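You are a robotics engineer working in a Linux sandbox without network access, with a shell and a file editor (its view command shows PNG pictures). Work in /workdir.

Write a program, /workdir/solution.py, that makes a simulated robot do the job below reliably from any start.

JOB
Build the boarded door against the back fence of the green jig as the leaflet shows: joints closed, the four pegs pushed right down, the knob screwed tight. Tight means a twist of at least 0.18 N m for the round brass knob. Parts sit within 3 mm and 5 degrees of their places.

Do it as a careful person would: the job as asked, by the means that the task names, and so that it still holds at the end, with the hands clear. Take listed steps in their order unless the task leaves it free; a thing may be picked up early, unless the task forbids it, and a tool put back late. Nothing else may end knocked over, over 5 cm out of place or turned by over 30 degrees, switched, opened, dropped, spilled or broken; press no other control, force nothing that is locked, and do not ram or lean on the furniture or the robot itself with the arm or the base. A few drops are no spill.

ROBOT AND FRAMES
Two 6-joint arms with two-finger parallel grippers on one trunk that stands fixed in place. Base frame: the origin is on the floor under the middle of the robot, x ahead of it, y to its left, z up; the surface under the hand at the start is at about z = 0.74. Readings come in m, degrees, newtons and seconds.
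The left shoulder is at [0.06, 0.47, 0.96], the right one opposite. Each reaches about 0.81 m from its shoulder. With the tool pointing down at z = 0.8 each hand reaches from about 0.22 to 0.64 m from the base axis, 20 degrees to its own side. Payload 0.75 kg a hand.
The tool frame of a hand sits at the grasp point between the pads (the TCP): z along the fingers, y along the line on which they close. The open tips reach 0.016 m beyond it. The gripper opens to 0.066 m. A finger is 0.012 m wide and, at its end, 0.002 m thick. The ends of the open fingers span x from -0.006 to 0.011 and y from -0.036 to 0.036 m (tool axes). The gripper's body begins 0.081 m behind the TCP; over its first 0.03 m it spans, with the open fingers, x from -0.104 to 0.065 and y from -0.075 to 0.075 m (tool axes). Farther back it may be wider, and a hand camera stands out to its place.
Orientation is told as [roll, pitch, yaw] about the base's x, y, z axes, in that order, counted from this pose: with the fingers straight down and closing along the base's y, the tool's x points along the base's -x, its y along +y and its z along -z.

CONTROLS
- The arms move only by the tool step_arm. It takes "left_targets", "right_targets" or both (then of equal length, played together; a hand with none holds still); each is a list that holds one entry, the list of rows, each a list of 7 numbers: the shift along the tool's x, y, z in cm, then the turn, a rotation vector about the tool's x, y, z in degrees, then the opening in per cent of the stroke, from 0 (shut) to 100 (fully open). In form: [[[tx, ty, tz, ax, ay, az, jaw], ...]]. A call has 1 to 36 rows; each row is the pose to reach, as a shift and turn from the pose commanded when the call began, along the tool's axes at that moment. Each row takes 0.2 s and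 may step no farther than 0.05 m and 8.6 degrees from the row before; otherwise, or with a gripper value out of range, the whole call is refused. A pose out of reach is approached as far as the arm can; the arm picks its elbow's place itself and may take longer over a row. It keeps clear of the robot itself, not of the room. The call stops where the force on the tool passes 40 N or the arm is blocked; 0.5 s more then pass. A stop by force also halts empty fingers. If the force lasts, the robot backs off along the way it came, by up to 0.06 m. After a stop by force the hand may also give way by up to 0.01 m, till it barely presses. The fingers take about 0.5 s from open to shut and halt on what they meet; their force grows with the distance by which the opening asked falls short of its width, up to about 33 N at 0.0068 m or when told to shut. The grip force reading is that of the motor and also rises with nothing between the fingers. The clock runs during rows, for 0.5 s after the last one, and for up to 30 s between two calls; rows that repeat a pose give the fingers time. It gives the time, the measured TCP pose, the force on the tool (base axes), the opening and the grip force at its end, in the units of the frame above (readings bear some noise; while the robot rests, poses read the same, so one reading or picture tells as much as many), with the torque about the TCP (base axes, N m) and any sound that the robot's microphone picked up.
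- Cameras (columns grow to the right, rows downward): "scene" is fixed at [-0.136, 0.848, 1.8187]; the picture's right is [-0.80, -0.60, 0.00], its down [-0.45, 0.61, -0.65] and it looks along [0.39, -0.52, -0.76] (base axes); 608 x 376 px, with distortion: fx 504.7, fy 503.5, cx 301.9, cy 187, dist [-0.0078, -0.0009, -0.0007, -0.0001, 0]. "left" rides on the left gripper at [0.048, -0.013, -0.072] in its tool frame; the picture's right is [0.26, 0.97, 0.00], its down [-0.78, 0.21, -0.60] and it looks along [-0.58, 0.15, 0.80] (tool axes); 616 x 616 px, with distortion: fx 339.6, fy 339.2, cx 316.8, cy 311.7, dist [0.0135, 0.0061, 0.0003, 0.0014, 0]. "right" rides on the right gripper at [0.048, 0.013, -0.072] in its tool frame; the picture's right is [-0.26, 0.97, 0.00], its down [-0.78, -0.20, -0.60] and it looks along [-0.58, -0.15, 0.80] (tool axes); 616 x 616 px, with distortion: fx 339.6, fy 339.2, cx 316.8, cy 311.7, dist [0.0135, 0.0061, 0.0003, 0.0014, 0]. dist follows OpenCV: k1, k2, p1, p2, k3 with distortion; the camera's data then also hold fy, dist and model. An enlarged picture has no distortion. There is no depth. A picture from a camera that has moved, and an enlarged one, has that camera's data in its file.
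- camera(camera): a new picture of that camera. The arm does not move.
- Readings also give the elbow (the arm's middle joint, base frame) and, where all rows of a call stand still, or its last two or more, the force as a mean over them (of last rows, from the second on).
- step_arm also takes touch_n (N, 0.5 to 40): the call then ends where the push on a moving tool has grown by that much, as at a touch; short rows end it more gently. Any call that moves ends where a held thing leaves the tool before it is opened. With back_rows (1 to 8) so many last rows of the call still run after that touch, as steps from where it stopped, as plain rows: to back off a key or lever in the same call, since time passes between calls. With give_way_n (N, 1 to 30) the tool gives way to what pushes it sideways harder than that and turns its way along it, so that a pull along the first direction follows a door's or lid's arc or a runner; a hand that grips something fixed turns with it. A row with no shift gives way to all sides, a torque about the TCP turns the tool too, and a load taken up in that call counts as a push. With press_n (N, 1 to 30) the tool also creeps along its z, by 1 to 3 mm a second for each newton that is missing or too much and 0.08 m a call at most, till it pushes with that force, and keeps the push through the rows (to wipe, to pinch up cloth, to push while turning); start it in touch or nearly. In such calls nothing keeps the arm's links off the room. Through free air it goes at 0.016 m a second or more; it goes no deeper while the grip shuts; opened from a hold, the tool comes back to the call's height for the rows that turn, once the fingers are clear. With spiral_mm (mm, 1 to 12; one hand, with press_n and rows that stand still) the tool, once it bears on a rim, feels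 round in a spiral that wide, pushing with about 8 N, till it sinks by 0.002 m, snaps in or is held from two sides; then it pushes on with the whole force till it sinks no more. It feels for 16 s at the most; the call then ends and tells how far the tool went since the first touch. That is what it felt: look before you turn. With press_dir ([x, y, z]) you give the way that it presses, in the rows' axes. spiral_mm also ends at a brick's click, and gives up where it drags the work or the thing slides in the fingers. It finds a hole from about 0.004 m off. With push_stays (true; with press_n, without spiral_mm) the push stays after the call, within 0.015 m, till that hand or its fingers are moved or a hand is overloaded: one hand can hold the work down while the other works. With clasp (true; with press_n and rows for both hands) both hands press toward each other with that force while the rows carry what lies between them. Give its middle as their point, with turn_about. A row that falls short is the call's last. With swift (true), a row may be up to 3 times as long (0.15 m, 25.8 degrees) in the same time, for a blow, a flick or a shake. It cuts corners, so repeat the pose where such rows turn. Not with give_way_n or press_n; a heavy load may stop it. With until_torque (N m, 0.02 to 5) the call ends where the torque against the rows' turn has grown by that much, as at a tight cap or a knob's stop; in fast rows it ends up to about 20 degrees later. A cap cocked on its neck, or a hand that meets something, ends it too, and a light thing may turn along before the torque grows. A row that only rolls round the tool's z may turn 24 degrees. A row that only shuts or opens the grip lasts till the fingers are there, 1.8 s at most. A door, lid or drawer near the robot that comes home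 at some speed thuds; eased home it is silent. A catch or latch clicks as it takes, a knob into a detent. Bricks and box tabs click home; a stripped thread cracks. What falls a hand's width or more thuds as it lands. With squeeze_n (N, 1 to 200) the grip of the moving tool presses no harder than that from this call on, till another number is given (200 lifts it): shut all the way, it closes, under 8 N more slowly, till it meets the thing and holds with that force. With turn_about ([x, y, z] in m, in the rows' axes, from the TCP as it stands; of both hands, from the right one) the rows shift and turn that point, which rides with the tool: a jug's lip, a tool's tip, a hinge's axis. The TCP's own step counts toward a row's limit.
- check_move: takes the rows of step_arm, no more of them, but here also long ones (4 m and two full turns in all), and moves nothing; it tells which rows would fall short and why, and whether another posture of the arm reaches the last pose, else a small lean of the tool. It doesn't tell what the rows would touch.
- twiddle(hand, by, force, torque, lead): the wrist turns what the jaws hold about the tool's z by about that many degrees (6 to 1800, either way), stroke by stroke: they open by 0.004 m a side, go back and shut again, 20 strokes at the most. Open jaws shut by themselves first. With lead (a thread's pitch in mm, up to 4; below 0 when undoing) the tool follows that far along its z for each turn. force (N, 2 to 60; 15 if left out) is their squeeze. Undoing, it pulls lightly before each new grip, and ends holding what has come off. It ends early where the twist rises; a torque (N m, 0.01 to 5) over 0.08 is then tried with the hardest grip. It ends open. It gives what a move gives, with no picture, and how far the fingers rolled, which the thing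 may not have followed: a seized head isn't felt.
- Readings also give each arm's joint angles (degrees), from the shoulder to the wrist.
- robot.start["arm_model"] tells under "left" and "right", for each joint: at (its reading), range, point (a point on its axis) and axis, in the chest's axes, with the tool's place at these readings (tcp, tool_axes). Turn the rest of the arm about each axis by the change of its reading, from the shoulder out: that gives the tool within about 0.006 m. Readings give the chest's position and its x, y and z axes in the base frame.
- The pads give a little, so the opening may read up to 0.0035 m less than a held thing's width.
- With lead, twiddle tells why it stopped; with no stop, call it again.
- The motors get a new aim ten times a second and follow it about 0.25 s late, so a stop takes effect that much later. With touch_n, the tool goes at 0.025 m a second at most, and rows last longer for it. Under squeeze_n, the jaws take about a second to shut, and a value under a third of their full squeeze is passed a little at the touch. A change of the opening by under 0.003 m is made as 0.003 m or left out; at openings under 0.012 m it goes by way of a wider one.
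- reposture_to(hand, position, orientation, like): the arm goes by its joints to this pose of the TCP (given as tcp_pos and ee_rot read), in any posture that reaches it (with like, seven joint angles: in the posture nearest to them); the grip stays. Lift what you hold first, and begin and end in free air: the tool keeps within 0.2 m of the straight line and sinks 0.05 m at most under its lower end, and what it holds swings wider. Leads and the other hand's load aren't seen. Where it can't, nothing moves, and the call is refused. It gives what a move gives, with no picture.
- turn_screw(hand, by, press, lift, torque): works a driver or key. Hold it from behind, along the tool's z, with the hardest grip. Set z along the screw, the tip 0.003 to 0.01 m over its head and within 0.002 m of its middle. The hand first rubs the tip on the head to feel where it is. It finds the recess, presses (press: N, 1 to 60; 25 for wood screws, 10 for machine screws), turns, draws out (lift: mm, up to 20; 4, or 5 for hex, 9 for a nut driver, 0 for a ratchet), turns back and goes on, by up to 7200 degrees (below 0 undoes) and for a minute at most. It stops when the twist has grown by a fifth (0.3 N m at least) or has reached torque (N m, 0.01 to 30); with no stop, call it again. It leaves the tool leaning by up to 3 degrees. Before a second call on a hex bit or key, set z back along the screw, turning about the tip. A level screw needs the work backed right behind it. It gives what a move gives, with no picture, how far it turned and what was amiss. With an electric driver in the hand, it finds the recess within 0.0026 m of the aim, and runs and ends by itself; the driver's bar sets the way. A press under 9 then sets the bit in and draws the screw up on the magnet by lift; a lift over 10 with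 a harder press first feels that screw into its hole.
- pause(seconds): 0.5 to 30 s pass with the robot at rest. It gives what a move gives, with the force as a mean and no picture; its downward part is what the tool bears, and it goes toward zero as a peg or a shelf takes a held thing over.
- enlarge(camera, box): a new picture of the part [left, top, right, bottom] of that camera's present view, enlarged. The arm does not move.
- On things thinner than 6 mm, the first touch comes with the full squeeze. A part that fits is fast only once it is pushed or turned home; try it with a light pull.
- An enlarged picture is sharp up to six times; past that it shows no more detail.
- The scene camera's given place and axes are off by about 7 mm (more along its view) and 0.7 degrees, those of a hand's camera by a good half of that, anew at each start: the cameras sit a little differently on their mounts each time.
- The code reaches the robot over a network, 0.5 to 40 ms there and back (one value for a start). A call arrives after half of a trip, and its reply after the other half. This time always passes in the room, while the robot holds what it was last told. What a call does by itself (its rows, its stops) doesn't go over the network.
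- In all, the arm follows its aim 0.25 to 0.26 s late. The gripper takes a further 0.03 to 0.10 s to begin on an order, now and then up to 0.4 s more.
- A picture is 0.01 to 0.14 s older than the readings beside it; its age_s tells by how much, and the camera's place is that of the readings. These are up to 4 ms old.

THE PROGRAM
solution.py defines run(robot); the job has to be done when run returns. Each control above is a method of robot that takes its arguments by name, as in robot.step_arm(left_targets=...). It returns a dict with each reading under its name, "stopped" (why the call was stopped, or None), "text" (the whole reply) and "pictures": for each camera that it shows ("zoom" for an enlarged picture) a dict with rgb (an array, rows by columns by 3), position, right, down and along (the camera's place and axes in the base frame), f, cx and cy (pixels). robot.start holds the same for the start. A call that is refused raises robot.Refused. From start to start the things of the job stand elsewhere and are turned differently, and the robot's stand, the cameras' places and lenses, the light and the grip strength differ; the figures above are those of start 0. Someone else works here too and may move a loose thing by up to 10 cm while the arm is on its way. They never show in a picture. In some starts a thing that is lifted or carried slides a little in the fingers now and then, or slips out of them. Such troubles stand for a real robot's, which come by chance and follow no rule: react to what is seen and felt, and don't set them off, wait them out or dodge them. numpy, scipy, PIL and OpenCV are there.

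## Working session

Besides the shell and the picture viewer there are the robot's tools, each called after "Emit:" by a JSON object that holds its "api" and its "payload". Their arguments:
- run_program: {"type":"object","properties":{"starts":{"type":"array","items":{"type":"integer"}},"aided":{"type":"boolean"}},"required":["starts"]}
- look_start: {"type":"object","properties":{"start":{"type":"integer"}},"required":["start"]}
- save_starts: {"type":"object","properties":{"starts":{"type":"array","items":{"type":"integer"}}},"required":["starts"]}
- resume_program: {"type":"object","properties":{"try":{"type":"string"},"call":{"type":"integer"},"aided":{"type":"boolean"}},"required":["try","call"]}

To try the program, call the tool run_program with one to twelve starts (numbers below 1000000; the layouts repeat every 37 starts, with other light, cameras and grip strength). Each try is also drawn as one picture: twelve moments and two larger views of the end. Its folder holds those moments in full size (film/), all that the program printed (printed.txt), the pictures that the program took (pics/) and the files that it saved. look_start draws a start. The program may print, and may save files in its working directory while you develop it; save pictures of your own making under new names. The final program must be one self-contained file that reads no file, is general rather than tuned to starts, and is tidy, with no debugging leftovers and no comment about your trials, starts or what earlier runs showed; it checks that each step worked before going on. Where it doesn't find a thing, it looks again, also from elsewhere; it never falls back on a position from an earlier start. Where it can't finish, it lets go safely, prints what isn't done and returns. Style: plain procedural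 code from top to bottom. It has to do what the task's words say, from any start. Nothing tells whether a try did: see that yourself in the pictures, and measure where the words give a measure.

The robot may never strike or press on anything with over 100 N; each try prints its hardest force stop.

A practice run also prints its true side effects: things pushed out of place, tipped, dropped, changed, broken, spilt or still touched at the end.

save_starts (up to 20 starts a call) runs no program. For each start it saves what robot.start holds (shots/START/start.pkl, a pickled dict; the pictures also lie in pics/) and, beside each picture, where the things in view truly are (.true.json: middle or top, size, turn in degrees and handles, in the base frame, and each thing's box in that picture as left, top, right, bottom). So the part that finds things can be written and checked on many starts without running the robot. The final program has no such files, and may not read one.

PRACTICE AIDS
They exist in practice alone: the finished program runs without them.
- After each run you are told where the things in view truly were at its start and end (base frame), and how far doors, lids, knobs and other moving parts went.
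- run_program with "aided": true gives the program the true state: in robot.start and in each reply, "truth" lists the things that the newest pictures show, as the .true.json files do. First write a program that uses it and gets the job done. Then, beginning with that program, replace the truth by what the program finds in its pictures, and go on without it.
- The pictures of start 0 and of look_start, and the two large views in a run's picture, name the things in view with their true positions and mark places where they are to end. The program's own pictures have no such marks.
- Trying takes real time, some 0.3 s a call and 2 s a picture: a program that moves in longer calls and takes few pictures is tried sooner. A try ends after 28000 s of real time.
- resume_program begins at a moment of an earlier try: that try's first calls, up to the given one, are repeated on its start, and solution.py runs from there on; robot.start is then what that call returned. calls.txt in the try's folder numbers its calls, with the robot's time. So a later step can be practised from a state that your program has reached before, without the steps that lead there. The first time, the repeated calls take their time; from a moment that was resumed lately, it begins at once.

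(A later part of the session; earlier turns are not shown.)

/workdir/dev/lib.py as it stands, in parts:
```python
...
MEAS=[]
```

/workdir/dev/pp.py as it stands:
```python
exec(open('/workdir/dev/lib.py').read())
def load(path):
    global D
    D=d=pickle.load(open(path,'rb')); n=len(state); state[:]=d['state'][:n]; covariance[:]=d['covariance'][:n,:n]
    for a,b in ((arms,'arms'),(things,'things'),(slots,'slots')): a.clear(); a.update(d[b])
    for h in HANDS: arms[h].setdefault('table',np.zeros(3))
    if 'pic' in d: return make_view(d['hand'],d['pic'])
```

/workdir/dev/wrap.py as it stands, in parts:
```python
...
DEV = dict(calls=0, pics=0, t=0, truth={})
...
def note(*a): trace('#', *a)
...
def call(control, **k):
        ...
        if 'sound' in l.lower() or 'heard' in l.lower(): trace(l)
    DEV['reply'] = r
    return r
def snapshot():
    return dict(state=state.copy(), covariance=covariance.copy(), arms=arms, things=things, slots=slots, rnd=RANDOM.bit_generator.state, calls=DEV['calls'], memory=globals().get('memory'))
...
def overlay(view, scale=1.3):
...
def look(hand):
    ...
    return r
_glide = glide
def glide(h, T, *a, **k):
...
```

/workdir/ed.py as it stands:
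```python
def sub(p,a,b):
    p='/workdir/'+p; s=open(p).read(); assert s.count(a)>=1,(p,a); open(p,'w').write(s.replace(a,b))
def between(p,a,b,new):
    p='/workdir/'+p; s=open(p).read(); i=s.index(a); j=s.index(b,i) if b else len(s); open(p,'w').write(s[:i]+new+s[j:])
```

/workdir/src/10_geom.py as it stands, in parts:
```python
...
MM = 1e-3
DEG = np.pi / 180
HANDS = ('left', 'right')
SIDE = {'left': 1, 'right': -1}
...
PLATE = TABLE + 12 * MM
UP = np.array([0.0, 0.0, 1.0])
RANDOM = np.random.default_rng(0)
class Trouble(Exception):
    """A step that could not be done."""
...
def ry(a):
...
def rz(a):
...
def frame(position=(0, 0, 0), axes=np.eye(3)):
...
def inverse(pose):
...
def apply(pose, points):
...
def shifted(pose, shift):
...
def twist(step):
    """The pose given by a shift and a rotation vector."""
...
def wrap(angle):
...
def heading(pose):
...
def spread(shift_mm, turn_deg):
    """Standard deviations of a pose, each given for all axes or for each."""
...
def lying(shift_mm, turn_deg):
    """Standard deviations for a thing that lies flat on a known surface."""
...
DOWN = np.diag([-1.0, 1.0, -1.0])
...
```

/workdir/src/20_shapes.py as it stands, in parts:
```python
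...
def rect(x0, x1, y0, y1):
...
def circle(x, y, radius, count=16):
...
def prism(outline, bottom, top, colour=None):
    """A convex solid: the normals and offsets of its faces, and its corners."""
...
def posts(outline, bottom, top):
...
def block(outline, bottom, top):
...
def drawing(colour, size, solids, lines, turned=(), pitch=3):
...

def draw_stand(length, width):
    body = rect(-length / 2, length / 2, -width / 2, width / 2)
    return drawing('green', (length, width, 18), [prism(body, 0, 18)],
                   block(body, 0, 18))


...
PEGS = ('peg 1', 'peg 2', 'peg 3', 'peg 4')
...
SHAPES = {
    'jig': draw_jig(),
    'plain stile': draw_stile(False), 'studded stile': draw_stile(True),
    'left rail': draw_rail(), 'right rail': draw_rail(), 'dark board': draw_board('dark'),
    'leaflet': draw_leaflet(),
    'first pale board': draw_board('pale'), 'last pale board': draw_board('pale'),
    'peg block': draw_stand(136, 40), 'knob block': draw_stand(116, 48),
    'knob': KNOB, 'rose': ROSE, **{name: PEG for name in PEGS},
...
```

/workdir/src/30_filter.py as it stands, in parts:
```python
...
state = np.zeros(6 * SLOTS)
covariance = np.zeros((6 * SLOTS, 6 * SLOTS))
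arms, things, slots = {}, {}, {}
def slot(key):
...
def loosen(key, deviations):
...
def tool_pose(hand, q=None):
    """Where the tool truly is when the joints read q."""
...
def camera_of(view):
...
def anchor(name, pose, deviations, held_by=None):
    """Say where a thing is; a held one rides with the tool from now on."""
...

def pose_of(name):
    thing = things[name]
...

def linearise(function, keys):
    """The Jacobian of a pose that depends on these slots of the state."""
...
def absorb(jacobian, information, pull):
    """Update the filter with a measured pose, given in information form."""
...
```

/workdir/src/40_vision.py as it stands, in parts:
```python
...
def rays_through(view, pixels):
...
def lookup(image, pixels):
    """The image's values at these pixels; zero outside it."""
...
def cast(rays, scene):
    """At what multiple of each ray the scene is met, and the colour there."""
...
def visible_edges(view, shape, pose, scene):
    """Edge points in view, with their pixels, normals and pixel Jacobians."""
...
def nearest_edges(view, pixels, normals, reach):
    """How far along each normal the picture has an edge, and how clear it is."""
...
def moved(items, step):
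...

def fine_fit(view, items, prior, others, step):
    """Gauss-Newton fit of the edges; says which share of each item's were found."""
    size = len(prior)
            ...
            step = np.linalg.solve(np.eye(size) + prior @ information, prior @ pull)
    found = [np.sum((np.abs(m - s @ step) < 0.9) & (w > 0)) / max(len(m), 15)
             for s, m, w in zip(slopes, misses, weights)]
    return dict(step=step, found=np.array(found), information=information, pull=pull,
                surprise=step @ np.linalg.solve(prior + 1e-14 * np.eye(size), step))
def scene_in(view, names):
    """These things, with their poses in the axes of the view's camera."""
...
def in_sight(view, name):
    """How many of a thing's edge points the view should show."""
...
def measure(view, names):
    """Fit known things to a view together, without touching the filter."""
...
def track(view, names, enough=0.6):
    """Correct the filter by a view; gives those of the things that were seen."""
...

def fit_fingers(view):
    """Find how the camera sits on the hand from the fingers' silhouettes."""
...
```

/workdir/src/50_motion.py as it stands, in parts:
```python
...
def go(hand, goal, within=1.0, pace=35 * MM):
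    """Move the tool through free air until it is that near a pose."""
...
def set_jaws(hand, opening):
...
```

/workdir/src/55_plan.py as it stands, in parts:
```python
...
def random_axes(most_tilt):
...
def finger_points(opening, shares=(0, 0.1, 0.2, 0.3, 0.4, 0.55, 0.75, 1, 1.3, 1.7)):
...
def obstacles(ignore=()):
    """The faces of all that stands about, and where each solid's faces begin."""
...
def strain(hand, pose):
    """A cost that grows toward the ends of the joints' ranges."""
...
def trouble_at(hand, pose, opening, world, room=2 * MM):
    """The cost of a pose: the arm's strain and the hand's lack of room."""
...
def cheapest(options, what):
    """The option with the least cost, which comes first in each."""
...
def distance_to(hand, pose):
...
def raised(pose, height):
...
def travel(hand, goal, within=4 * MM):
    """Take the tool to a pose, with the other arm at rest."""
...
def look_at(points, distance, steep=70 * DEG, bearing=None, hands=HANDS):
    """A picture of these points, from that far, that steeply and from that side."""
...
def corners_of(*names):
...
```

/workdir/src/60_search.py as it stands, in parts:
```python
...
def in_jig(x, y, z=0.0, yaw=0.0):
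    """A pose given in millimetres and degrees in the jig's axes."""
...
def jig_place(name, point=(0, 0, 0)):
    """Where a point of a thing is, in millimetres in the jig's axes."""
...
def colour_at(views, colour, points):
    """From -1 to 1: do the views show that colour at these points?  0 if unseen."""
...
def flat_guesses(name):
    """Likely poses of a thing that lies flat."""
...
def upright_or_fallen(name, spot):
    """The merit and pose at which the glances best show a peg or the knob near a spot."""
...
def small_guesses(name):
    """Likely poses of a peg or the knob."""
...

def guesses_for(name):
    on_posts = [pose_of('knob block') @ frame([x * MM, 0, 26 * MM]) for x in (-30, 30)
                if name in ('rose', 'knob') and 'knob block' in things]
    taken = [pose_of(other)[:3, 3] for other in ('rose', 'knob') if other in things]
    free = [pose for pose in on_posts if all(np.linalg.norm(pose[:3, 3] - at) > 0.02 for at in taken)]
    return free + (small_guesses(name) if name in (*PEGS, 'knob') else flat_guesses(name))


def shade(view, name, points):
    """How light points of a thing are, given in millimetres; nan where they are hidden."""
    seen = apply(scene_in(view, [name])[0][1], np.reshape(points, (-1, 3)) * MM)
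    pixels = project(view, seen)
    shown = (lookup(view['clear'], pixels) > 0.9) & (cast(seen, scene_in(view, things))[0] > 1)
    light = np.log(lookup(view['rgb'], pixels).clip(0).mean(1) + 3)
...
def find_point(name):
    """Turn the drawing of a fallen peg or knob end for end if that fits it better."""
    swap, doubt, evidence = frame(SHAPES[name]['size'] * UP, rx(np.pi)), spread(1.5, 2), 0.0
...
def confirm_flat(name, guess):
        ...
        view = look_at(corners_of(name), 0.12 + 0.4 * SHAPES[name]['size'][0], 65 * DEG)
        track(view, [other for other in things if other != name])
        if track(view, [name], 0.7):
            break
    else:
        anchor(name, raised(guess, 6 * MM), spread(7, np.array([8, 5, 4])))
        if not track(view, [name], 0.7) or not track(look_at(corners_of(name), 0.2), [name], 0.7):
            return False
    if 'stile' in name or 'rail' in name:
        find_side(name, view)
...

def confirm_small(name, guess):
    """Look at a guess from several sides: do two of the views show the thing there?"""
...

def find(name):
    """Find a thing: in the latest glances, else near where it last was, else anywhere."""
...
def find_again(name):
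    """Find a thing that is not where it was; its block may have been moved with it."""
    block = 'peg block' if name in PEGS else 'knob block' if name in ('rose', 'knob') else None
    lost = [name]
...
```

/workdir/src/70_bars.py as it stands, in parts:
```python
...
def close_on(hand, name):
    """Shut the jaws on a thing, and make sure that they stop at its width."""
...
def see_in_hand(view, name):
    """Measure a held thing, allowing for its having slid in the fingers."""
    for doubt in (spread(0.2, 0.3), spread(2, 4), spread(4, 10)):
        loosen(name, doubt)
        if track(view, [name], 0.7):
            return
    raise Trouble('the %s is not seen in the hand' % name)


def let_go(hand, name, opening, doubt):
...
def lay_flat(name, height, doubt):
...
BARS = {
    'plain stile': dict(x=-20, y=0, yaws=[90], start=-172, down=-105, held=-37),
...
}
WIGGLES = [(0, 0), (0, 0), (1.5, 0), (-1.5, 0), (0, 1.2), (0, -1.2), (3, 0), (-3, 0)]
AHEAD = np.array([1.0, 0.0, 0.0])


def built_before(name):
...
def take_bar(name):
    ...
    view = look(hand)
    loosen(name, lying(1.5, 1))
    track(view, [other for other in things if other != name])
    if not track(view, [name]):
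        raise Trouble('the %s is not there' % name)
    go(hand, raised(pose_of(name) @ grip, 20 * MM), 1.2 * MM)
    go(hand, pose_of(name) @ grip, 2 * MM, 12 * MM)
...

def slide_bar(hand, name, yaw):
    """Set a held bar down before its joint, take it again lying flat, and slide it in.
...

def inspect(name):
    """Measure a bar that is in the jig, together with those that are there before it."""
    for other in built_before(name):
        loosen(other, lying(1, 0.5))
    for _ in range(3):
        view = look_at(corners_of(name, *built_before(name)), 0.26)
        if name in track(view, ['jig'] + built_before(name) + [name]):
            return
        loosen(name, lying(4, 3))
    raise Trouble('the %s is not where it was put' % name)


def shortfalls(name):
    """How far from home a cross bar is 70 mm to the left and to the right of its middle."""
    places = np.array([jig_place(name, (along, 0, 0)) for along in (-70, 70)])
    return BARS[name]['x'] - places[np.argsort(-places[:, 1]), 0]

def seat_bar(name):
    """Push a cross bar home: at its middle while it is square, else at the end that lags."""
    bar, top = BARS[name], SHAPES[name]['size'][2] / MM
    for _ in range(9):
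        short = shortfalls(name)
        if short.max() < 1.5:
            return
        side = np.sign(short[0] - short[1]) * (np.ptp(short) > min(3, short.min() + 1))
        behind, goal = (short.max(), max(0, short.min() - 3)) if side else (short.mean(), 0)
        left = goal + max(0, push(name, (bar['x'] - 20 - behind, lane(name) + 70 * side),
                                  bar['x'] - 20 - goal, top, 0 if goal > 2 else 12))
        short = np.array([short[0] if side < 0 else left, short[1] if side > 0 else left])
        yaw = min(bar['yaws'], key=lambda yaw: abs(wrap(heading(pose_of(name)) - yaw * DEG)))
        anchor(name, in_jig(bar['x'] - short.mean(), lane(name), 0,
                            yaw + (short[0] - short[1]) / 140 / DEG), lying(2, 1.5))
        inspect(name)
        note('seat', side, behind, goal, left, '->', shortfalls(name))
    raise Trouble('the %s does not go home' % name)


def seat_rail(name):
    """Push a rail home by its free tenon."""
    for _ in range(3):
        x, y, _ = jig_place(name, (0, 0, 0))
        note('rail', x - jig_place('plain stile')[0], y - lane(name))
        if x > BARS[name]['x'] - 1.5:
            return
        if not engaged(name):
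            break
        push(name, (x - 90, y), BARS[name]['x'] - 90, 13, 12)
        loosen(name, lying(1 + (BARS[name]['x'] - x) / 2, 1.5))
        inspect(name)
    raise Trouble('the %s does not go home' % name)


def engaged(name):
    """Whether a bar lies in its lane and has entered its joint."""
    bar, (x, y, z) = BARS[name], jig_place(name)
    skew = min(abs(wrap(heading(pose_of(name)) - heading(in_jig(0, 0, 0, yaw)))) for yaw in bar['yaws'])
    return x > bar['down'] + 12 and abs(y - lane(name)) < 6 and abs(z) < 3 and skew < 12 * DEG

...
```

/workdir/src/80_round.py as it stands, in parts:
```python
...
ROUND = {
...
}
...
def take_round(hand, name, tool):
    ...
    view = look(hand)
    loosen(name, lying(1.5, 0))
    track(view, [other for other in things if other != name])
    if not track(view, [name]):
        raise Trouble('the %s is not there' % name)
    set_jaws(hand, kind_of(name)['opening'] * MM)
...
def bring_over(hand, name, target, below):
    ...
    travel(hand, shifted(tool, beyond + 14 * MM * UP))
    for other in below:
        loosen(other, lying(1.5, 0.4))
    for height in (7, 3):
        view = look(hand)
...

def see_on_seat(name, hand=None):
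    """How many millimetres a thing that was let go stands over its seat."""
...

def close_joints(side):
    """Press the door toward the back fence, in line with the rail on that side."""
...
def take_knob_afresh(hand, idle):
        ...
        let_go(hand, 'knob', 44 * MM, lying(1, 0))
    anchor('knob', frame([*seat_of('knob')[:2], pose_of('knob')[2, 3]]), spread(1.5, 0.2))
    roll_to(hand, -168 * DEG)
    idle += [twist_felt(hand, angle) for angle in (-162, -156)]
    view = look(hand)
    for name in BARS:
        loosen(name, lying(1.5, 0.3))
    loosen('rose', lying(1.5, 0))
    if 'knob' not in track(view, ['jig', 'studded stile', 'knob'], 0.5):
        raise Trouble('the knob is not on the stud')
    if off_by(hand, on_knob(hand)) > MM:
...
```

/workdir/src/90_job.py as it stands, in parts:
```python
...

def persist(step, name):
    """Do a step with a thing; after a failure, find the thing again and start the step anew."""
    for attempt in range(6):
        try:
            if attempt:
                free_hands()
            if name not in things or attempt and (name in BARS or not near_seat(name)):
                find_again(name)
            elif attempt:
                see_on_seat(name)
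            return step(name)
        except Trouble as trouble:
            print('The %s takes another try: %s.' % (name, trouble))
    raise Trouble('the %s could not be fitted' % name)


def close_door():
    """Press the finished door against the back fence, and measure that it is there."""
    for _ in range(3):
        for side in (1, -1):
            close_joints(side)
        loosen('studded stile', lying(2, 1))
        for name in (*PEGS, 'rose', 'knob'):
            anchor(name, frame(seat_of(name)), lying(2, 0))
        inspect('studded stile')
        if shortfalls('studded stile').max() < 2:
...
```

View /tmp/s.png

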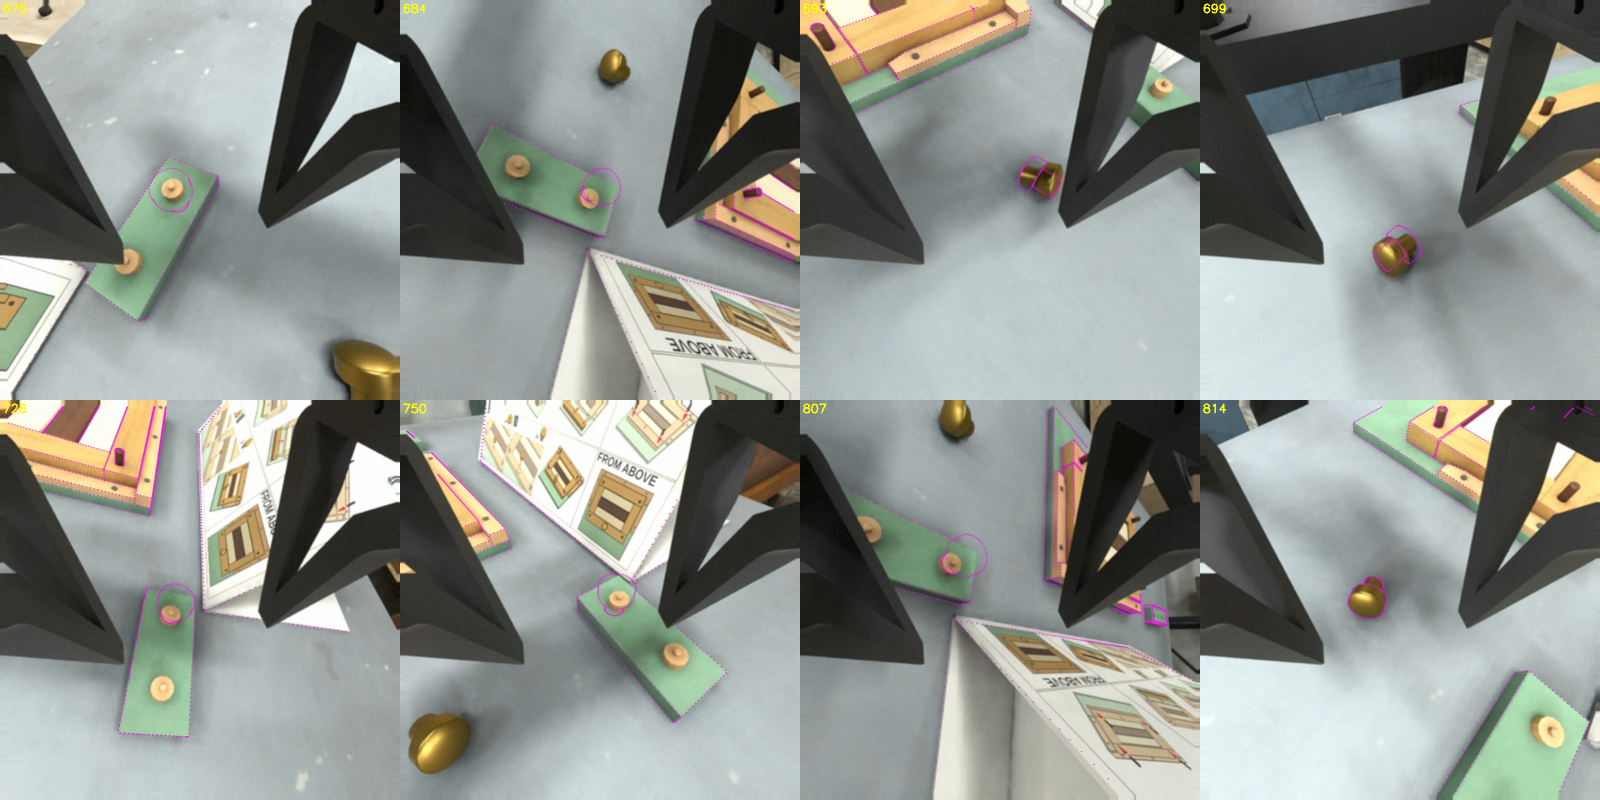

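```bash
cd /workdir && export OMP_NUM_THREADS=1 && cat > dev/g3.py <<'E'
exec(open('/workdir/dev/pp.py').read())
rng=np.random.default_rng(int(sys.argv[1])); rows=[]
def scores(view,name,step):
    items=moved(scene_in(view,[name]),step); others=scene_in(view,[n for n in things if n!=name]); shape,pose=items[0]
    pts,px,nm,_=visible_edges(view,shape,pose,items+others)
    if len(pts)<15: return None
    miss,cl=nearest_edges(view,px,nm,1.5); f=(np.abs(miss)<.9)&(cl>0)
    depth=np.tile(apply(pose,pts)[:,2:],(2,1)); P=np.r_[px+2.5*nm,px-2.5*nm]; col=cast(rays_through(view,P)*depth,items+others)[1]; col[col=='fence']='wood'
    a,b=np.split(col,2); sil=a!=b
    own=col==shape['colour']; paint=lookup(view['warm' if shape['colour']!='green' else 'green'],P)/255
    return f.sum(),(~f&sil).sum(),(~f&~sil).sum(),(f&sil).sum(),paint[own].mean() if own.any() else 1
t0=time.time()
fs=[f for s,top in ((2,775),(8,740),(15,1014),(1,270)) for f in sorted(glob.glob(f'runs/027_start{s}/look*.pkl')) if 100<int(f[-8:-4])<top]
rng.shuffle(fs)
for f in fs:
    if time.time()-t0>420: break
    v=load(f); s0,c0=state.copy(),covariance.copy(); track(v,['jig']); s1,c1=state.copy(),covariance.copy()
    for n in list(things):
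        if n in('jig','leaflet') or in_sight(v,n)<20: continue
        P=pose_of(n); c=apply(P,SHAPES[n]['size'][2]/2*UP); keep=dict(things[n])
        if np.linalg.norm(c-camera_of(v)[:3,3])>.33 or not D['seen']: continue
        t=min(D['seen'],key=lambda t:np.linalg.norm(c[:2]-t['centre'][:2]))
        if np.linalg.norm(c[:2]-t['centre'][:2])>.011: continue
        for wrong in (0,1):
            a=rng.uniform(0,6.28); sh=wrong*rng.uniform(14,40)*MM*np.array([np.cos(a),np.sin(a),0])
            h=keep['held_by']; anchor(n,shifted(P,sh)@frame(axes=rz(wrong*rng.normal()*5*DEG)),spread(2,2) if h else lying(2,1),h)
            if in_sight(v,n)>=20:
                fit=measure(v,[n]); r=scores(v,n,fit['step']); e=np.linalg.norm((pose_of(n)@twist(fit['step'])-P)[:3,3])/MM
                if r and (e>9 if wrong else e<4): rows.append((n,wrong,*r,fit['surprise'],f,bool(h)))
            things[n]=dict(keep); state[:]=s1; covariance[:]=c1
pickle.dump(rows,open(f'/tmp/rows{sys.argv[1]}.pkl','wb')); print(len(rows))
E
python3 dev/g3.py 0 & python3 dev/g3.py 1; wait
cat > dev/g4.py <<'E'
import pickle,numpy as np
np.set_printoptions(precision=2,suppress=True,linewidth=170)
R=pickle.load(open('/tmp/rows0.pkl','rb'))+pickle.load(open('/tmp/rows1.pkl','rb'))
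for kind in ('stile','rail','pale','dark b','block','peg ','knob','rose'):
    S=[r for r in R if kind in r[0] and (kind=='block' or 'block' not in r[0])]; A=np.array([r[1:8] for r in S],float); w=A[:,0]>0; F,Ms,Mi,Fs,pt,su=A[:,1:].T
    print(kind,(~w).sum(),w.sum())
    for nm,m in (('raw',F/(F+Ms+Mi)),('w.3',F/(F+Ms+.3*Mi)),('w.3*paint',F/(F+Ms+.3*Mi)*np.minimum(1,.3+pt))):
        print('   %-10s right'%nm,np.percentile(m[~w],[0,2,5,20,50]),'wrong',np.percentile(m[w&(su<40)],[50,80,90,97]))
E
python3 dev/g4.py
```

```text
2072
2051
stile 536 509
   raw        right [0.24 0.59 0.66 0.75 0.86] wrong [0.36 0.55 0.64 0.83]
   w.3        right [0.34 0.69 0.72 0.85 0.93] wrong [0.5  0.71 0.8  0.9 ]
   w.3*paint  right [0.34 0.69 0.72 0.85 0.93] wrong [0.5  0.71 0.8  0.9 ]
rail 440 379
   raw        right [0.49 0.54 0.62 0.71 0.81] wrong [0.32 0.46 0.55 0.74]
   w.3        right [0.57 0.66 0.69 0.79 0.89] wrong [0.43 0.61 0.68 0.85]
   w.3*paint  right [0.57 0.66 0.69 0.79 0.89] wrong [0.43 0.61 0.68 0.85]
pale 348 313
   raw        right [0.47 0.57 0.68 0.87 0.96] wrong [0.28 0.61 0.79 0.93]
   w.3        right [0.48 0.63 0.7  0.88 0.97] wrong [0.33 0.74 0.85 0.97]
   w.3*paint  right [0.48 0.63 0.69 0.88 0.97] wrong [0.3  0.69 0.84 0.97]
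dark b 197 150
   raw        right [0.33 0.51 0.6  0.88 0.93] wrong [0.39 0.77 0.89 1.  ]
   w.3        right [0.4  0.52 0.61 0.9  0.95] wrong [0.48 0.8  0.92 1.  ]
   w.3*paint  right [0.37 0.52 0.61 0.9  0.95] wrong [0.43 0.8  0.92 1.  ]
block 186 157
   raw        right [0.55 0.64 0.72 0.81 0.92] wrong [0.33 0.51 0.72 0.76]
   w.3        right [0.55 0.67 0.75 0.83 0.92] wrong [0.37 0.57 0.73 0.77]
   w.3*paint  right [0.55 0.67 0.75 0.83 0.92] wrong [0.3  0.57 0.73 0.77]
peg  298 243
   raw        right [0.   0.73 0.83 0.93 0.99] wrong [0.34 0.5  0.62 1.  ]
   w.3        right [0.   0.83 0.87 0.93 1.  ] wrong [0.43 0.58 0.71 1.  ]
   w.3*paint  right [0.   0.79 0.85 0.93 0.99] wrong [0.23 0.54 0.66 1.  ]
knob 94 95
   raw        right [0.39 0.41 0.45 0.82 0.89] wrong [0.29 0.39 0.44 0.52]
   w.3        right [0.45 0.46 0.47 0.89 0.93] wrong [0.34 0.53 0.59 0.62]
   w.3*paint  right [0.41 0.45 0.47 0.89 0.93] wrong [0.27 0.52 0.58 0.61]
rose 92 86
   raw        right [0.46 0.47 0.53 0.76 0.91] wrong [0.26 0.34 0.47 0.63]
   w.3        right [0.57 0.59 0.61 0.81 0.94] wrong [0.35 0.46 0.53 0.65]
   w.3*paint  right [0.57 0.59 0.61 0.81 0.94] wrong [0.34 0.46 0.53 0.62]
```

```bash
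cd /workdir && export OMP_NUM_THREADS=1 && python3 - <<'E'
from ed import *
sub('dev/g3.py',"    pts,px,nm,_=visible_edges","    pts,px,nm,flow=visible_edges")
sub('dev/g3.py',"    return f.sum(),(~f&sil).sum(),(~f&~sil).sum(),(f&sil).sum(),paint[own].mean() if own.any() else 1","""    sl=np.einsum('ni,nij->nj',nm,flow)[:,:3]; sl=sl/np.linalg.norm(flow[:,:,:3],axis=1).max(1)[:,None]
    return f,sil,sl""")
sub('dev/g3.py',"rows.append((n,wrong,*r,","rows.append((n,wrong,r,")
sub('dev/g3.py',"t0>420","t0>300")
E
python3 dev/g3.py 0 & python3 dev/g3.py 1; wait
cat > dev/g4.py <<'E'
import pickle,numpy as np
np.set_printoptions(precision=2,suppress=True,linewidth=170)
R=pickle.load(open('/tmp/rows0.pkl','rb'))+pickle.load(open('/tmp/rows1.pkl','rb'))
def share(f,sil,w,k=0): c=np.where(f|sil,1,.3)*w; return ((f*w).sum()+k*.8)/(c.sum()+k)
M=dict(all=lambda f,s,l:share(f,s,1+0*f),
 min2=lambda f,s,l:min(share(f,s,l[:,i]**2,4) for i in (0,1)),
 mean2=lambda f,s,l:np.mean([share(f,s,l[:,i]**2,4) for i in (0,1)]),
 mix=lambda f,s,l:(share(f,s,1+0*f)+min(share(f,s,l[:,i]**2,4) for i in (0,1)))/2)
for kind in ('stile','rail','pale','dark b','block','peg ','knob','rose'):
    S=[r for r in R if kind in r[0] and (kind=='block' or 'block' not in r[0]) and r[3]<40]; w=np.array([r[1]>0 for r in S])
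    print(kind,(~w).sum(),w.sum())
    for nm,g in M.items():
        m=np.array([g(*r[2]) for r in S])
        print('   %-6s right'%nm,np.percentile(m[~w],[1,3,10,50]),'wrong',np.percentile(m[w],[50,80,90,97]))
E
python3 dev/g4.py
```

```text
1667
1665
stile 443 342
   all    right [0.6  0.7  0.77 0.93] wrong [0.5  0.71 0.81 0.91]
   min2   right [0.56 0.64 0.72 0.86] wrong [0.42 0.61 0.69 0.8 ]
   mean2  right [0.68 0.74 0.81 0.89] wrong [0.56 0.68 0.76 0.83]
   mix    right [0.58 0.68 0.75 0.89] wrong [0.48 0.65 0.72 0.84]
rail 360 281
   all    right [0.61 0.66 0.73 0.88] wrong [0.43 0.61 0.69 0.85]
   min2   right [0.57 0.61 0.68 0.82] wrong [0.4  0.52 0.6  0.7 ]
   mean2  right [0.65 0.73 0.77 0.87] wrong [0.49 0.63 0.68 0.79]
   mix    right [0.6  0.63 0.71 0.86] wrong [0.42 0.57 0.62 0.76]
pale 286 227
   all    right [0.57 0.68 0.78 0.98] wrong [0.32 0.68 0.84 0.92]
   min2   right [0.37 0.49 0.61 0.82] wrong [0.29 0.5  0.69 0.8 ]
   mean2  right [0.6  0.67 0.77 0.89] wrong [0.49 0.65 0.78 0.83]
   mix    right [0.54 0.59 0.7  0.9 ] wrong [0.32 0.59 0.74 0.82]
dark b 164 103
   all    right [0.42 0.53 0.75 0.95] wrong [0.48 0.81 0.92 1.  ]
   min2   right [0.36 0.41 0.55 0.8 ] wrong [0.38 0.68 0.8  0.8 ]
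   mean2  right [0.53 0.59 0.73 0.88] wrong [0.58 0.75 0.84 0.89]
   mix    right [0.42 0.52 0.65 0.89] wrong [0.46 0.72 0.86 0.9 ]
block 149 99
   all    right [0.56 0.72 0.8  0.93] wrong [0.37 0.57 0.72 0.74]
   min2   right [0.48 0.59 0.67 0.86] wrong [0.32 0.44 0.48 0.58]
   mean2  right [0.57 0.71 0.8  0.91] wrong [0.43 0.57 0.6  0.65]
   mix    right [0.54 0.65 0.74 0.9 ] wrong [0.35 0.49 0.54 0.63]
peg  234 184
   all    right [0.81 0.85 0.91 0.99] wrong [0.42 0.59 0.7  1.  ]
   min2   right [0.76 0.8  0.84 0.92] wrong [0.41 0.56 0.69 0.92]
   mean2  right [0.81 0.83 0.89 0.94] wrong [0.52 0.63 0.72 0.94]
   mix    right [0.79 0.83 0.88 0.95] wrong [0.43 0.57 0.69 0.95]
knob 70 70
   all    right [0.46 0.46 0.7  0.93] wrong [0.33 0.53 0.59 0.64]
   min2   right [0.37 0.38 0.61 0.89] wrong [0.37 0.52 0.59 0.62]
   mean2  right [0.42 0.49 0.72 0.91] wrong [0.42 0.57 0.64 0.67]
   mix    right [0.41 0.42 0.65 0.91] wrong [0.36 0.51 0.6  0.63]
rose 68 62
   all    right [0.58 0.59 0.78 0.92] wrong [0.36 0.47 0.55 0.68]
   min2   right [0.54 0.61 0.75 0.85] wrong [0.43 0.51 0.58 0.67]
   mean2  right [0.62 0.63 0.78 0.9 ] wrong [0.48 0.56 0.62 0.71]
   mix    right [0.57 0.59 0.77 0.88] wrong [0.39 0.49 0.55 0.67]
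```

```bash
cd /workdir && export OMP_NUM_THREADS=1 && python3 - <<'E'
from ed import *
# ---- filter
sub('src/30_filter.py','''def pose_of(name):''','''def fasten(name, pose, deviations, base):
    """Say where a thing is on another one, whose error it shares."""
    anchor(name, pose, deviations)
    offset, part, other = inverse(pose_of(base)) @ pose, slot(name), slot(base)
    carried = linearise(lambda: pose_of(base) @ offset, [base])[:, other]
    covariance[part] += carried @ covariance[other]
    covariance[:, part] += covariance[:, other] @ carried.T


def pose_of(name):''')
# ---- score
sub('src/40_vision.py','''def fine_fit(view, items, prior, others, step):
    """Gauss-Newton fit of the edges; says which share of each item's were found."""''','''def share_found(view, shape, pose, scene):
    """The share of a shape's edges that the view shows, with stress on its worst direction."""
    points, pixels, normals, flow = visible_edges(view, shape, pose, scene)
    miss, clearness = nearest_edges(view, pixels, normals, 1.5)
    found, depth = (np.abs(miss) < 0.9) & (clearness > 0), apply(pose, points)[:, 2:]
    one, other = (cast(rays_through(view, pixels + aside * normals) * depth, scene)[1] for aside in (-2.5, 2.5))
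    plain = (one == other) | (np.isin(one, ['wood', 'fence']) & np.isin(other, ['wood', 'fence']))
    due = np.where(plain & ~found & bool(shape['solids']), 0.3, 1)
    telling = np.einsum('ni,nij->nj', normals, flow)[:, :2] ** 2
    telling /= (flow[:, :, :3] ** 2).sum(1).max(1, keepdims=True)
    return (found.sum() / max(due.sum(), 15) + np.min((found @ telling + 3.2) / (due @ telling + 4))) / 2


def fine_fit(view, items, prior, others, step):
    """Gauss-Newton fit of the edges; says which share of each item's were found."""''')
sub('src/40_vision.py','''    found = [np.sum((np.abs(m - s @ step) < 0.9) & (w > 0)) / max(len(m), 15)
             for s, m, w in zip(slopes, misses, weights)]
''','''    now = moved(items, step)
    found = [share_found(view, *item, now + others) for item in now]
''')
sub('src/40_vision.py','''def fit_fingers(view):''','''def track_best(view, name, options, enough=0.6):
    """Track a thing from the best of several poses with their doubts; None is its present pose."""
    before, results = (state.copy(), covariance.copy(), things[name]), []
    for rank, (pose, doubt) in enumerate(options):
        loosen(name, doubt) if pose is None else anchor(name, pose, doubt)
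        if in_sight(view, name) >= 20:
            fit = measure(view, [name])
            if fit['found'][0] >= enough and fit['surprise'] < 40:
                absorb(fit['jacobian'], fit['information'], fit['pull'])
                results.append((fit['found'][0] - 0.04 * min(rank, 2) - 0.003 * fit['surprise'],
                                state.copy(), covariance.copy(), things[name]))
        state[:], covariance[:], things[name] = before
        if results and results[-1][0] > 0.85:
            break
    if results:
        _, state[:], covariance[:], things[name] = max(results, key=lambda result: result[0])
    return bool(results)


def track_loose(view, name):
    """Track a thing that lies flat, but may have shifted or turned."""
    return track_best(view, name, [(None, lying(*doubt)) for doubt in ((1.5, 1), (5, 4), (14, 9))])


def fit_fingers(view):''')
# ---- posts on the knob block
sub('src/20_shapes.py','''def draw_stand(length, width):
    body = rect(-length / 2, length / 2, -width / 2, width / 2)
    return drawing('green', (length, width, 18), [prism(body, 0, 18)],
                   block(body, 0, 18))
''','''def draw_stand(length, width, posts_at=()):
    body = rect(-length / 2, length / 2, -width / 2, width / 2)
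    solids = [prism(body, 0, 18)] + [prism(circle(x, 0, 7.5), 18, 25.8, 'wood') for x in posts_at]
    return drawing('green', (length, width, 18), solids, block(body, 0, 18))
''')
sub('src/20_shapes.py',"draw_stand(116, 48)","draw_stand(116, 48, (-30, 30))")
between('src/60_search.py','def guesses_for','def shade','''def guesses_for(name):
    """Likely poses of a thing; the rose and the knob are first sought on their block's posts."""
    guesses = []
    for x in (-30, 30) if name in ('rose', 'knob') and 'knob block' in things else ():
        pose = pose_of('knob block') @ frame([x * MM, 0, 26 * MM])
        rim = apply(pose, [(*point, SHAPES[name]['size'][2] / MM - 3) for point in circle(0, 0, 11)] * np.array(MM))
        taken = any(np.linalg.norm((pose_of(other) - pose)[:3, 3]) < 0.02 for other in ('rose', 'knob') if other in things)
        guesses.append((-1 if taken else colour_at(glances, 'warm', rim).mean(), x, pose))
    guesses = [pose for merit, _, pose in sorted(guesses, reverse=True) if merit > 0]
    return guesses + (small_guesses(name) if name in (*PEGS, 'knob') else flat_guesses(name))


''')
between('src/60_search.py','def confirm_small','def find(name)','''def ways_to_lie(name, guess):
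    """Poses and doubts to try for a small thing; a fallen one may point any way."""
    if guess[2, 2] > 0.99:
        return [(guess, lying(3, 0))]
    middle = frame(apply(guess, SHAPES[name]['size'] * UP / 2))
    return [(middle @ frame(axes=rz(turn * DEG)) @ inverse(middle) @ guess, spread(3, np.array([10, 10, 0])))
            for turn in ([0] if name in PEGS else [0, 180, 45, 225, -45, 135, 90, -90])]


def confirm_small(name, guess):
    """Look at a guess from several sides: do two of the views show the thing there?"""
    middle, hits = apply(guess, SHAPES[name]['size'] * UP / 2), 0
    for count in range(4):
        view = look_at(middle + 20 * MM * np.r_[np.eye(3), -np.eye(3)], 0.15, 55 * DEG)
        track(view, [other for other in things if other != name])
        if hits:
            hits += len(track(view, [name], 0.7))
        else:
            things.pop(name, None)
            merit, guess = upright_or_fallen(name, middle) if name in PEGS else (1, guess)
            anchor(name, guess, lying(3, 0))
            hits += merit > 0.3 and track_best(view, name, ways_to_lie(name, guess), 0.7)
        if hits == 2 and name in PEGS and guess[2, 2] < 0.99:
            find_point(name)
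        if hits == 2 or hits < count:
            break
    return hits == 2


''')
sub('src/60_search.py',"Turn the drawing of a fallen peg or knob end","Turn the drawing of a fallen peg end")
sub('src/60_search.py',"""        if track(view, [name], 0.7):
            break
    else:
        anchor(name, raised(guess, 6 * MM), spread(7, np.array([8, 5, 4])))
        if not track(view, [name], 0.7) or not track(look_at(corners_of(name), 0.2), [name], 0.7):
            return False
""","""        if track_best(view, name, [(guess, lying(5, 2.5)), (raised(guess, 6 * MM), spread(7, np.array([8, 5, 4])))], 0.65):
            break
    else:
        return False
    if things[name]['pose'][2, 3] > guess[2, 3] and not track(look_at(corners_of(name), 0.2), [name]):
        return False
""")
sub('src/60_search.py','''    """Find a thing that is not where it was; its block may have been moved with it."""
''','''    """Find a thing that may not be where it was; its block may have been moved with it."""
    if name in BARS and name in things and pose_of(name)[2, 3] < PLATE + 3 * MM:
        view = look_at(corners_of(name), 0.24)
        track(view, ['jig'])
        if track_best(view, name, [(None, lying(2, 1)), (None, lying(6, 5))], 0.75):
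            return
''')
# ---- bars
sub('src/70_bars.py',"""    for doubt in (spread(0.2, 0.3), spread(2, 4), spread(4, 10)):
        loosen(name, doubt)
        if track(view, [name], 0.7):
            return
    raise Trouble('the %s is not seen in the hand' % name)
""","""    doubts = [spread(0.2, 0.3), spread(2, 4), spread(np.array([SHAPES[name]['size'][0] * 50 + 3, 4, 4]), 10)]
    if not track_best(view, name, [(None, doubt) for doubt in doubts]):
        raise Trouble('the %s is not seen in the hand' % name)
""")
sub('src/70_bars.py',"""    loosen(name, lying(1.5, 1))
    track(view, [other for other in things if other != name])
    if not track(view, [name]):
        raise Trouble('the %s is not there' % name)
""","""    track(view, [other for other in things if other != name])
    if not track_loose(view, name):
        raise Trouble('the %s is not there' % name)
""")
sub('src/70_bars.py',"""WIGGLES = [(0, 0), (0, 0), (1.5, 0), (-1.5, 0), (0, 1.2), (0, -1.2), (3, 0), (-3, 0)]
AHEAD = np.array([1.0, 0.0, 0.0])
""","""# Forces, ahead and toward the arm's own side, that may ease a bar off a chamfer.
NUDGES = [(2, 1.5), (3, 3), (3, -1.5), (4, 3), (4, -4), (6, 5), (6, -3)]
AHEAD, LEFT = np.eye(3)[:2]
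""")
between('src/70_bars.py','def slide_bar','def inspect','''def skew_of(name):
    """By how many degrees a bar is turned from the way it belongs, and that yaw."""
    return min(((wrap(heading(pose_of(name)) - heading(in_jig(0, 0, 0, yaw))) / DEG, yaw)
                for yaw in BARS[name]['yaws']), key=lambda pair: abs(pair[0]))


def engaged(name):
    """Whether a bar lies in its lane and has entered its joint."""
    x, y, z = jig_place(name)
    return x > BARS[name]['down'] + 12 and abs(y - lane(name)) < 6 and abs(z) < 3 and abs(skew_of(name)[0]) < 9


def in_lane(hand, name, x, aside=0.0, z=-1.0, skew=0.0):
    """The tool's pose that brings a held bar to that x in its lane."""
    return holding_at(hand, name, in_jig(x, lane(name) + aside, z, skew_of(name)[1] + skew))


def draw_out(hand, name):
    """Free a held bar that is caught in its lane; a wedged board is turned on until it is loose."""
    (x, y, z), skew = jig_place(name), skew_of(name)[0]
    if BARS[name]['down'] < x < 0 and abs(y - lane(name)) < 15 and abs(z) < 3 and abs(skew) < 30:
        wedged = 'board' in name and abs(skew) > 9
        glide(hand, in_lane(hand, name, x - 40, 0, 0, 38 * np.sign(skew)) if wedged
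              else in_lane(hand, name, BARS[name]['down'] - 3, z=0), 4 * MM)


def lay_in_lane(hand, name, yaw, bias):
    """Set a held bar down before its joint, and take it again lying flat."""
    bar, fixed = BARS[name], ['jig'] + built_before(name)
    for height in (36, 12):
        travel(hand, holding_at(hand, name, in_jig(bar['start'], lane(name), height, yaw)), 3 * MM)
        view = look(hand)
        track(view, fixed)
        see_in_hand(view, name)
    go(hand, in_lane(hand, name, bar['start'], bias, 4), 1.2 * MM)
    glide(hand, in_lane(hand, name, bar['down'], bias, 3), 8 * MM)
    glide(hand, in_lane(hand, name, bar['down'], bias, 0.5), 3 * MM)
    let_go(hand, name, 46 * MM, lying(1.5, 1))
    lay_flat(name, PLATE, lying(1.5, 1))
    track(look(hand), fixed + [name])
    close_on(hand, name)
    note('down', jig_place(name) - [0, lane(name), 0])


def slide_in(hand, name, bias):
    """Slide a held bar into its joint as far as the hand can go, and let go."""
    bar, stalls = BARS[name], 0
    deepest = max([x for x in np.arange(bar['held'], bar['down'], -5)
                   if strain(hand, in_lane(hand, name, x)) < 1.2] + [bar['down'] + 17])
    while jig_place(name)[0] < deepest - 2.5 and stalls <= len(NUDGES):
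        x, y, _ = jig_place(name)
        entering = x < bar['down'] + 10
        aim = min(deepest, x + (4 if stalls else 14 if entering else 32))
        if stalls:
            ahead, aside = NUDGES[stalls - 1]
            glide(hand, in_lane(hand, name, aim, y - lane(name)), MM, ahead * AHEAD + aside * SIDE[hand] * LEFT)
        else:
            glide(hand, in_lane(hand, name, aim, bias * entering), 5 * MM, AHEAD)
        note('stroke', stalls, aim, jig_place(name) - [0, lane(name), 0], arms[hand]['force'])
        stalls = stalls + 1 if jig_place(name)[0] < x + 0.7 * (aim - x) else 0
    if not engaged(name):
        glide(hand, in_lane(hand, name, bar['down']), 3 * MM)
    elif 'rail' in name:
        glide(hand, in_lane(hand, name, jig_place(name)[0] + 2), MM, 10 * AHEAD)
    glide(hand, in_lane(hand, name, jig_place(name)[0], 2 * np.sign(bar['y'])), MM)
    let_go(hand, name, 47 * MM, lying(1.5, 1))
    lay_flat(name, PLATE, lying(2, 1))
    go(hand, raised(tool_pose(hand), 35 * MM))


def plan_push(name, start, end, top, square):
    """The hand, opening and poses for a push; two spread fingertips keep a bar square."""
    world, options = obstacles([name]), []
    for hand in HANDS:
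        for count in range(400):
            opening = 62 * MM * (square and count < 100)
            axes = (rz(heading(pose_of('jig'))) @ ry(RANDOM.uniform(-42, 42) * DEG) @ rz(count * np.pi) @ DOWN
                    if opening else random_axes(42 * DEG))
            tips = finger_points(opening, np.linspace(0, 0.8, 17)) @ axes.T
            lift = 6.5 * MM - tips[:, 2].min()
            low = tips[tips[:, 2] + lift < top * MM]
            nose = low[low[:, 0] > low[:, 0].max() - MM].mean(0) * [1, not opening, 0]
            poses = [frame(in_jig(x, start[1])[:3, 3] + lift * UP - nose, axes)
                     for x in (start[0] - 8, end)]
            cost = trouble_at(hand, poses[0], opening, world) + strain(hand, poses[1])
            cost += 2 * axes[0, 1] ** 2 + ((axes[0, 2] - 0.3) / 0.4) ** 2 + 5 * (square and not opening)
            cost += 2 * axes[1, 2] ** 2 + 0.3 * distance_to(hand, poses[0])
            options.append((cost, hand, opening, *poses))
    return cheapest(options, 'push the ' + name)


def push(name, start, end, top, squeeze, square=False):
    """Push a bar at a point of its near face, in jig millimetres; gives how far it fell short."""
    hand, opening, behind, home = plan_push(name, start, end, top, square)
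    travel(hand, raised(behind, 25 * MM))
    set_jaws(hand, opening)
    go(hand, behind, 2 * MM, 12 * MM)
    short = home[0, 3] - tool_pose(hand)[0, 3]
    for rest in np.arange(short - 30 * MM, -35 * MM, -25 * MM).clip(-1.5 * MM):
        glide(hand, shifted(home, -rest * AHEAD), 6 * MM, AHEAD)
        short = home[0, 3] - tool_pose(hand)[0, 3]
        note('push', hand, opening / MM, (tool_pose(hand)[:3, 3] - home[:3, 3]) / MM, arms[hand]['force'])
        if rest < 0 or short > rest + 9 * MM:
            break
    if squeeze and short < 6 * MM:
        glide(hand, shifted(home, (3 * MM - short) * AHEAD), MM, squeeze * AHEAD)
        note('squeeze', hand, (tool_pose(hand)[:3, 3] - home[:3, 3]) / MM, arms[hand]['force'])
        short = home[0, 3] - tool_pose(hand)[0, 3]
    glide(hand, shifted(tool_pose(hand), -8 * MM * AHEAD), 4 * MM)
    go(hand, raised(tool_pose(hand), 30 * MM), 4 * MM)
    return short / MM


''')
between('src/70_bars.py','def inspect','def shortfalls','''def inspect(name):
    """Measure a bar that is in the jig, together with those that are there before it."""
    names = built_before(name) + [name]
    for other in names:
        loosen(other, lying(1, 0.5))
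    for _ in range(3):
        view = look_at(corners_of(*names), 0.26)
        seen = track(view, ['jig'] + names, 0.7)
        seen += [other for other in names if other not in seen and track_loose(view, other)]
        if name in seen:
            return
    raise Trouble('the %s is not where it was put' % name)


''')
between('src/70_bars.py','def seat_bar',None,'''def seat_bar(name):
    """Push a cross bar home: at its middle while it is square, else at the end that lags."""
    bar, top = BARS[name], SHAPES[name]['size'][2] / MM
    for _ in range(8):
        short = shortfalls(name)
        if short.max() < 1.5:
            return
        if not engaged(name):
            break
        side = np.sign(short[0] - short[1]) * (np.ptp(short) > min(6, short.min() + 1))
        behind, goal = (short.max(), max(0, short.min() - 3)) if side else (short.mean() + np.ptp(short) / 4, 0)
        left = goal + max(0, push(name, (bar['x'] - 20 - behind, lane(name) + 70 * side),
                                  bar['x'] - 20 - goal, top, 0 if goal > 2 else 12, not side))
        short = np.array([short[0] if side < 0 else left, short[1] if side > 0 else left])
        anchor(name, in_jig(bar['x'] - short.mean(), lane(name), 0,
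                            skew_of(name)[1] + (short[0] - short[1]) / 140 / DEG), lying(2, 1.5))
        inspect(name)
        note('seat', side, behind, goal, left, '->', shortfalls(name))
    raise Trouble('the %s does not go home' % name)


def seat_rail(name):
    """Push a rail home by its free tenon."""
    for _ in range(4):
        x, y, _ = jig_place(name)
        note('rail', x - jig_place('plain stile')[0], y - lane(name))
        if x > BARS[name]['x'] - 1.5:
            return
        if not engaged(name):
            break
        left = push(name, (x - 90, y), BARS[name]['x'] - 90, 13, 12)
        anchor(name, in_jig(BARS[name]['x'] - max(0, left), y, 0, skew_of(name)[1]), lying(2, 1.5))
        inspect(name)
    raise Trouble('the %s does not go home' % name)


def fit_bar(name):
    """An arm gives way easily only toward the other arm, so a bar that enters between
    the rails is kept a little to the arm's own side, where a chamfer can guide it."""
    if not engaged(name):
        hand, yaw = take_bar(name)
        bias = SIDE[hand] * (1.2 if len(built_before(name)) > 2 else 0)
        draw_out(hand, name)
        lay_in_lane(hand, name, yaw, bias)
        slide_in(hand, name, bias)
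    inspect(name)
    (seat_rail if 'rail' in name else seat_bar)(name)


''')
# ---- round things
sub('src/80_round.py',"""    loosen(name, lying(1.5, 0))
    track(view, [other for other in things if other != name])
    if not track(view, [name]):
""","""    track(view, [other for other in things if other != name])
    if not track_best(view, name, [(None, lying(1.5, 0)), (None, spread(3, 4))], 0.7):
""")
between('src/80_round.py','def see_on_seat','def close_joints','''def loosen_door(doubt):
    """Allow for the door's having slid on the plate, all in one piece."""
    parts = [name for name in things if name.split()[0] in ROUND and 'block' not in name
             and not things[name]['held_by'] and near_seat(name)]
    loosen('studded stile', doubt)
    for name in built_before('studded stile') + parts:
        fasten(name, pose_of(name), lying(0.5, 0.2), 'studded stile')


def see_on_seat(name, hand=None):
    """How many millimetres a thing that was let go stands over its seat."""
    stile = stile_of(name)
    for count in range(3):
        around = seat_of(name, 20) + 25 * MM * np.r_[np.eye(3), -np.eye(3)]
        view = look(hand) if hand and not count else look_at(around, 0.15, 50 * DEG)
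        del things[name]
        loosen_door(lying(1 + 2 * count, 0.3))
        track(view, ['jig', *BARS], 0.55)
        for rise, doubt in ((0, 2), (11, 4), (5, 6)):
            fasten(name, frame(seat_of(name, rise)), spread(np.array([0.4, 0.4, doubt]), 0.2 + rise / 8), stile)
            if track(view, [name], 0.7):
                note('rise', name, (pose_of(name)[:3, 3] - seat_of(name)) / MM)
                return (pose_of(name)[2, 3] - seat_of(name)[2]) / MM
    anchor(name, frame(seat_of(name, 25)), lying(9, 0))
    raise Trouble('the %s is not in its place' % name)


''')
sub('src/80_round.py',"""    for other in below:
        loosen(other, lying(1.5, 0.4))
""","""    loosen_door(lying(1.5, 0.4))
""")
sub('src/80_round.py',"""    anchor('knob', frame([*seat_of('knob')[:2], pose_of('knob')[2, 3]]), spread(1.5, 0.2))
    roll_to""","""    roll_to""")
sub('src/80_round.py',"""    for name in BARS:
        loosen(name, lying(1.5, 0.3))
    loosen('rose', lying(1.5, 0))
    if 'knob' not in track(view, ['jig', 'studded stile', 'knob'], 0.5):
""","""    loosen_door(lying(2, 0.3))
    fasten('knob', frame([*seat_of('knob')[:2], pose_of('knob')[2, 3]]),
           spread(np.array([0.3, 0.3, 1.5]), 0.2), 'studded stile')
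    if 'knob' not in track(view, ['jig', 'studded stile', 'knob'], 0.55):
""")
sub('src/90_job.py',"""        loosen('studded stile', lying(2, 1))
        for name in (*PEGS, 'rose', 'knob'):
            anchor(name, frame(seat_of(name)), lying(2, 0))
""","""        loosen_door(lying(4, 1))
""")
between('src/90_job.py','def persist','def close_door','''def persist(step, name):
    """Do a step with a thing; after a failure, find the thing again and start the step anew."""
    failures = 0
    while failures < 6:
        try:
            if failures:
                free_hands()
            if name not in things or failures and (name in BARS or not near_seat(name)):
                find_again(name)
            elif failures:
                see_on_seat(name)
            return step(name)
        except Trouble as trouble:
            print('The %s takes another try: %s.' % (name, trouble))
            failures += 1 if name in things else 3
    raise Trouble('the %s could not be fitted' % name)


''')
sub('dev/wrap.py',"    DEV['reply'] = r\n","    DEV['reply'] = r\n    if DEV['calls'] > 1250: raise RuntimeError('too many calls')\n")
sub('dev/wrap.py',"_glide = glide","""_track_best = track_best
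def track_best(view, name, *a, **k):
    r = _track_best(view, name, *a, **k); cv2.imwrite('o%04d.jpg' % view.get('n', 0), overlay(view)); return r
_glide = glide""")
E
./mk x5; cat > dev/g5.py <<'E'
exec(open('/workdir/dev/pp.py').read())
v=load('runs/027_start8/look0266.pkl'); t=time.time(); print(track(v,['jig','plain stile','left rail','right rail','first pale board'],.7),MEAS,time.time()-t); MEAS.clear(); print(track_loose(v,'first pale board'),MEAS,jig_place('first pale board'))
print(fit_fingers(v)); MEAS.clear()
v=load('runs/027_start15/look0209.pkl'); see_in_hand(v,'right rail'); print(MEAS); MEAS.clear()
v=load('runs/027_start15/look0693.pkl'); g=pose_of('knob'); print(track_best(v,'knob',ways_to_lie('knob',g),.7),MEAS); MEAS.clear()
v=load('runs/027_start2/look0714.pkl'); loosen_door(lying(2,.3)); fasten('knob', frame([*seat_of('knob')[:2], pose_of('knob')[2, 3]]),spread(np.array([0.3, 0.3, 1.5]), 0.2), 'studded stile'); print(np.linalg.eigvalsh(covariance).min(),np.abs(covariance-covariance.T).max(),track(v,['jig','studded stile','knob'],.55),MEAS,jig_place('studded stile'),jig_place('knob'),jig_place('peg 1'))
v=load('runs/027_start2/look0277.pkl'); arms['left']['window']=v
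for n,a in (('first pale board',((-140,0),-80,16,True)),('plain stile',((-80,0),-40,20,True))):
    h,o,b,e=plan_push(n,*a); print(h,o,b[:3,2],b[:3,3],e[:3,3])
E
python3 dev/g5.py
```

```text
['jig', 'plain stile', 'left rail', 'right rail'] ['j:0.94 ps:0.95 lr:0.97 rr:0.95 fpb:0.49 /6', 'j:0.94 ps:0.95 lr:0.97 rr:0.95 /3'] 0.7619497776031494
True ['fpb:0.64 /6', 'fpb:0.64 /1', 'fpb:0.64 /0'] [-54.23   0.86   0.04]
True
['rr:0.79 /0', 'rr:0.80 /0', 'rr:0.80 /0']
True ['k:0.63 /3', 'k:0.92 /14', 'k:0.51 /5', 'k:0.72 /11', 'k:0.44 /7', 'k:0.52 /17', 'k:0.48 /5', 'k:0.30 /35']
2.13088069961705e-11 4.235164736271502e-22 ['jig', 'knob'] ['j:0.90 ss:0.55 k:0.88 /11', 'j:0.90 k:0.88 /9'] [-184.23   -1.58    0.32] [-184.34   -1.6    27.85] [-26.54 107.48   0.53]
right 0.062 [ 0.34  0.   -0.94] [ 0.39 -0.03  0.78] [ 0.46 -0.03  0.78]
right 0.062 [ 0.39  0.   -0.92] [ 0.45 -0.03  0.78] [ 0.5  -0.03  0.78]
```

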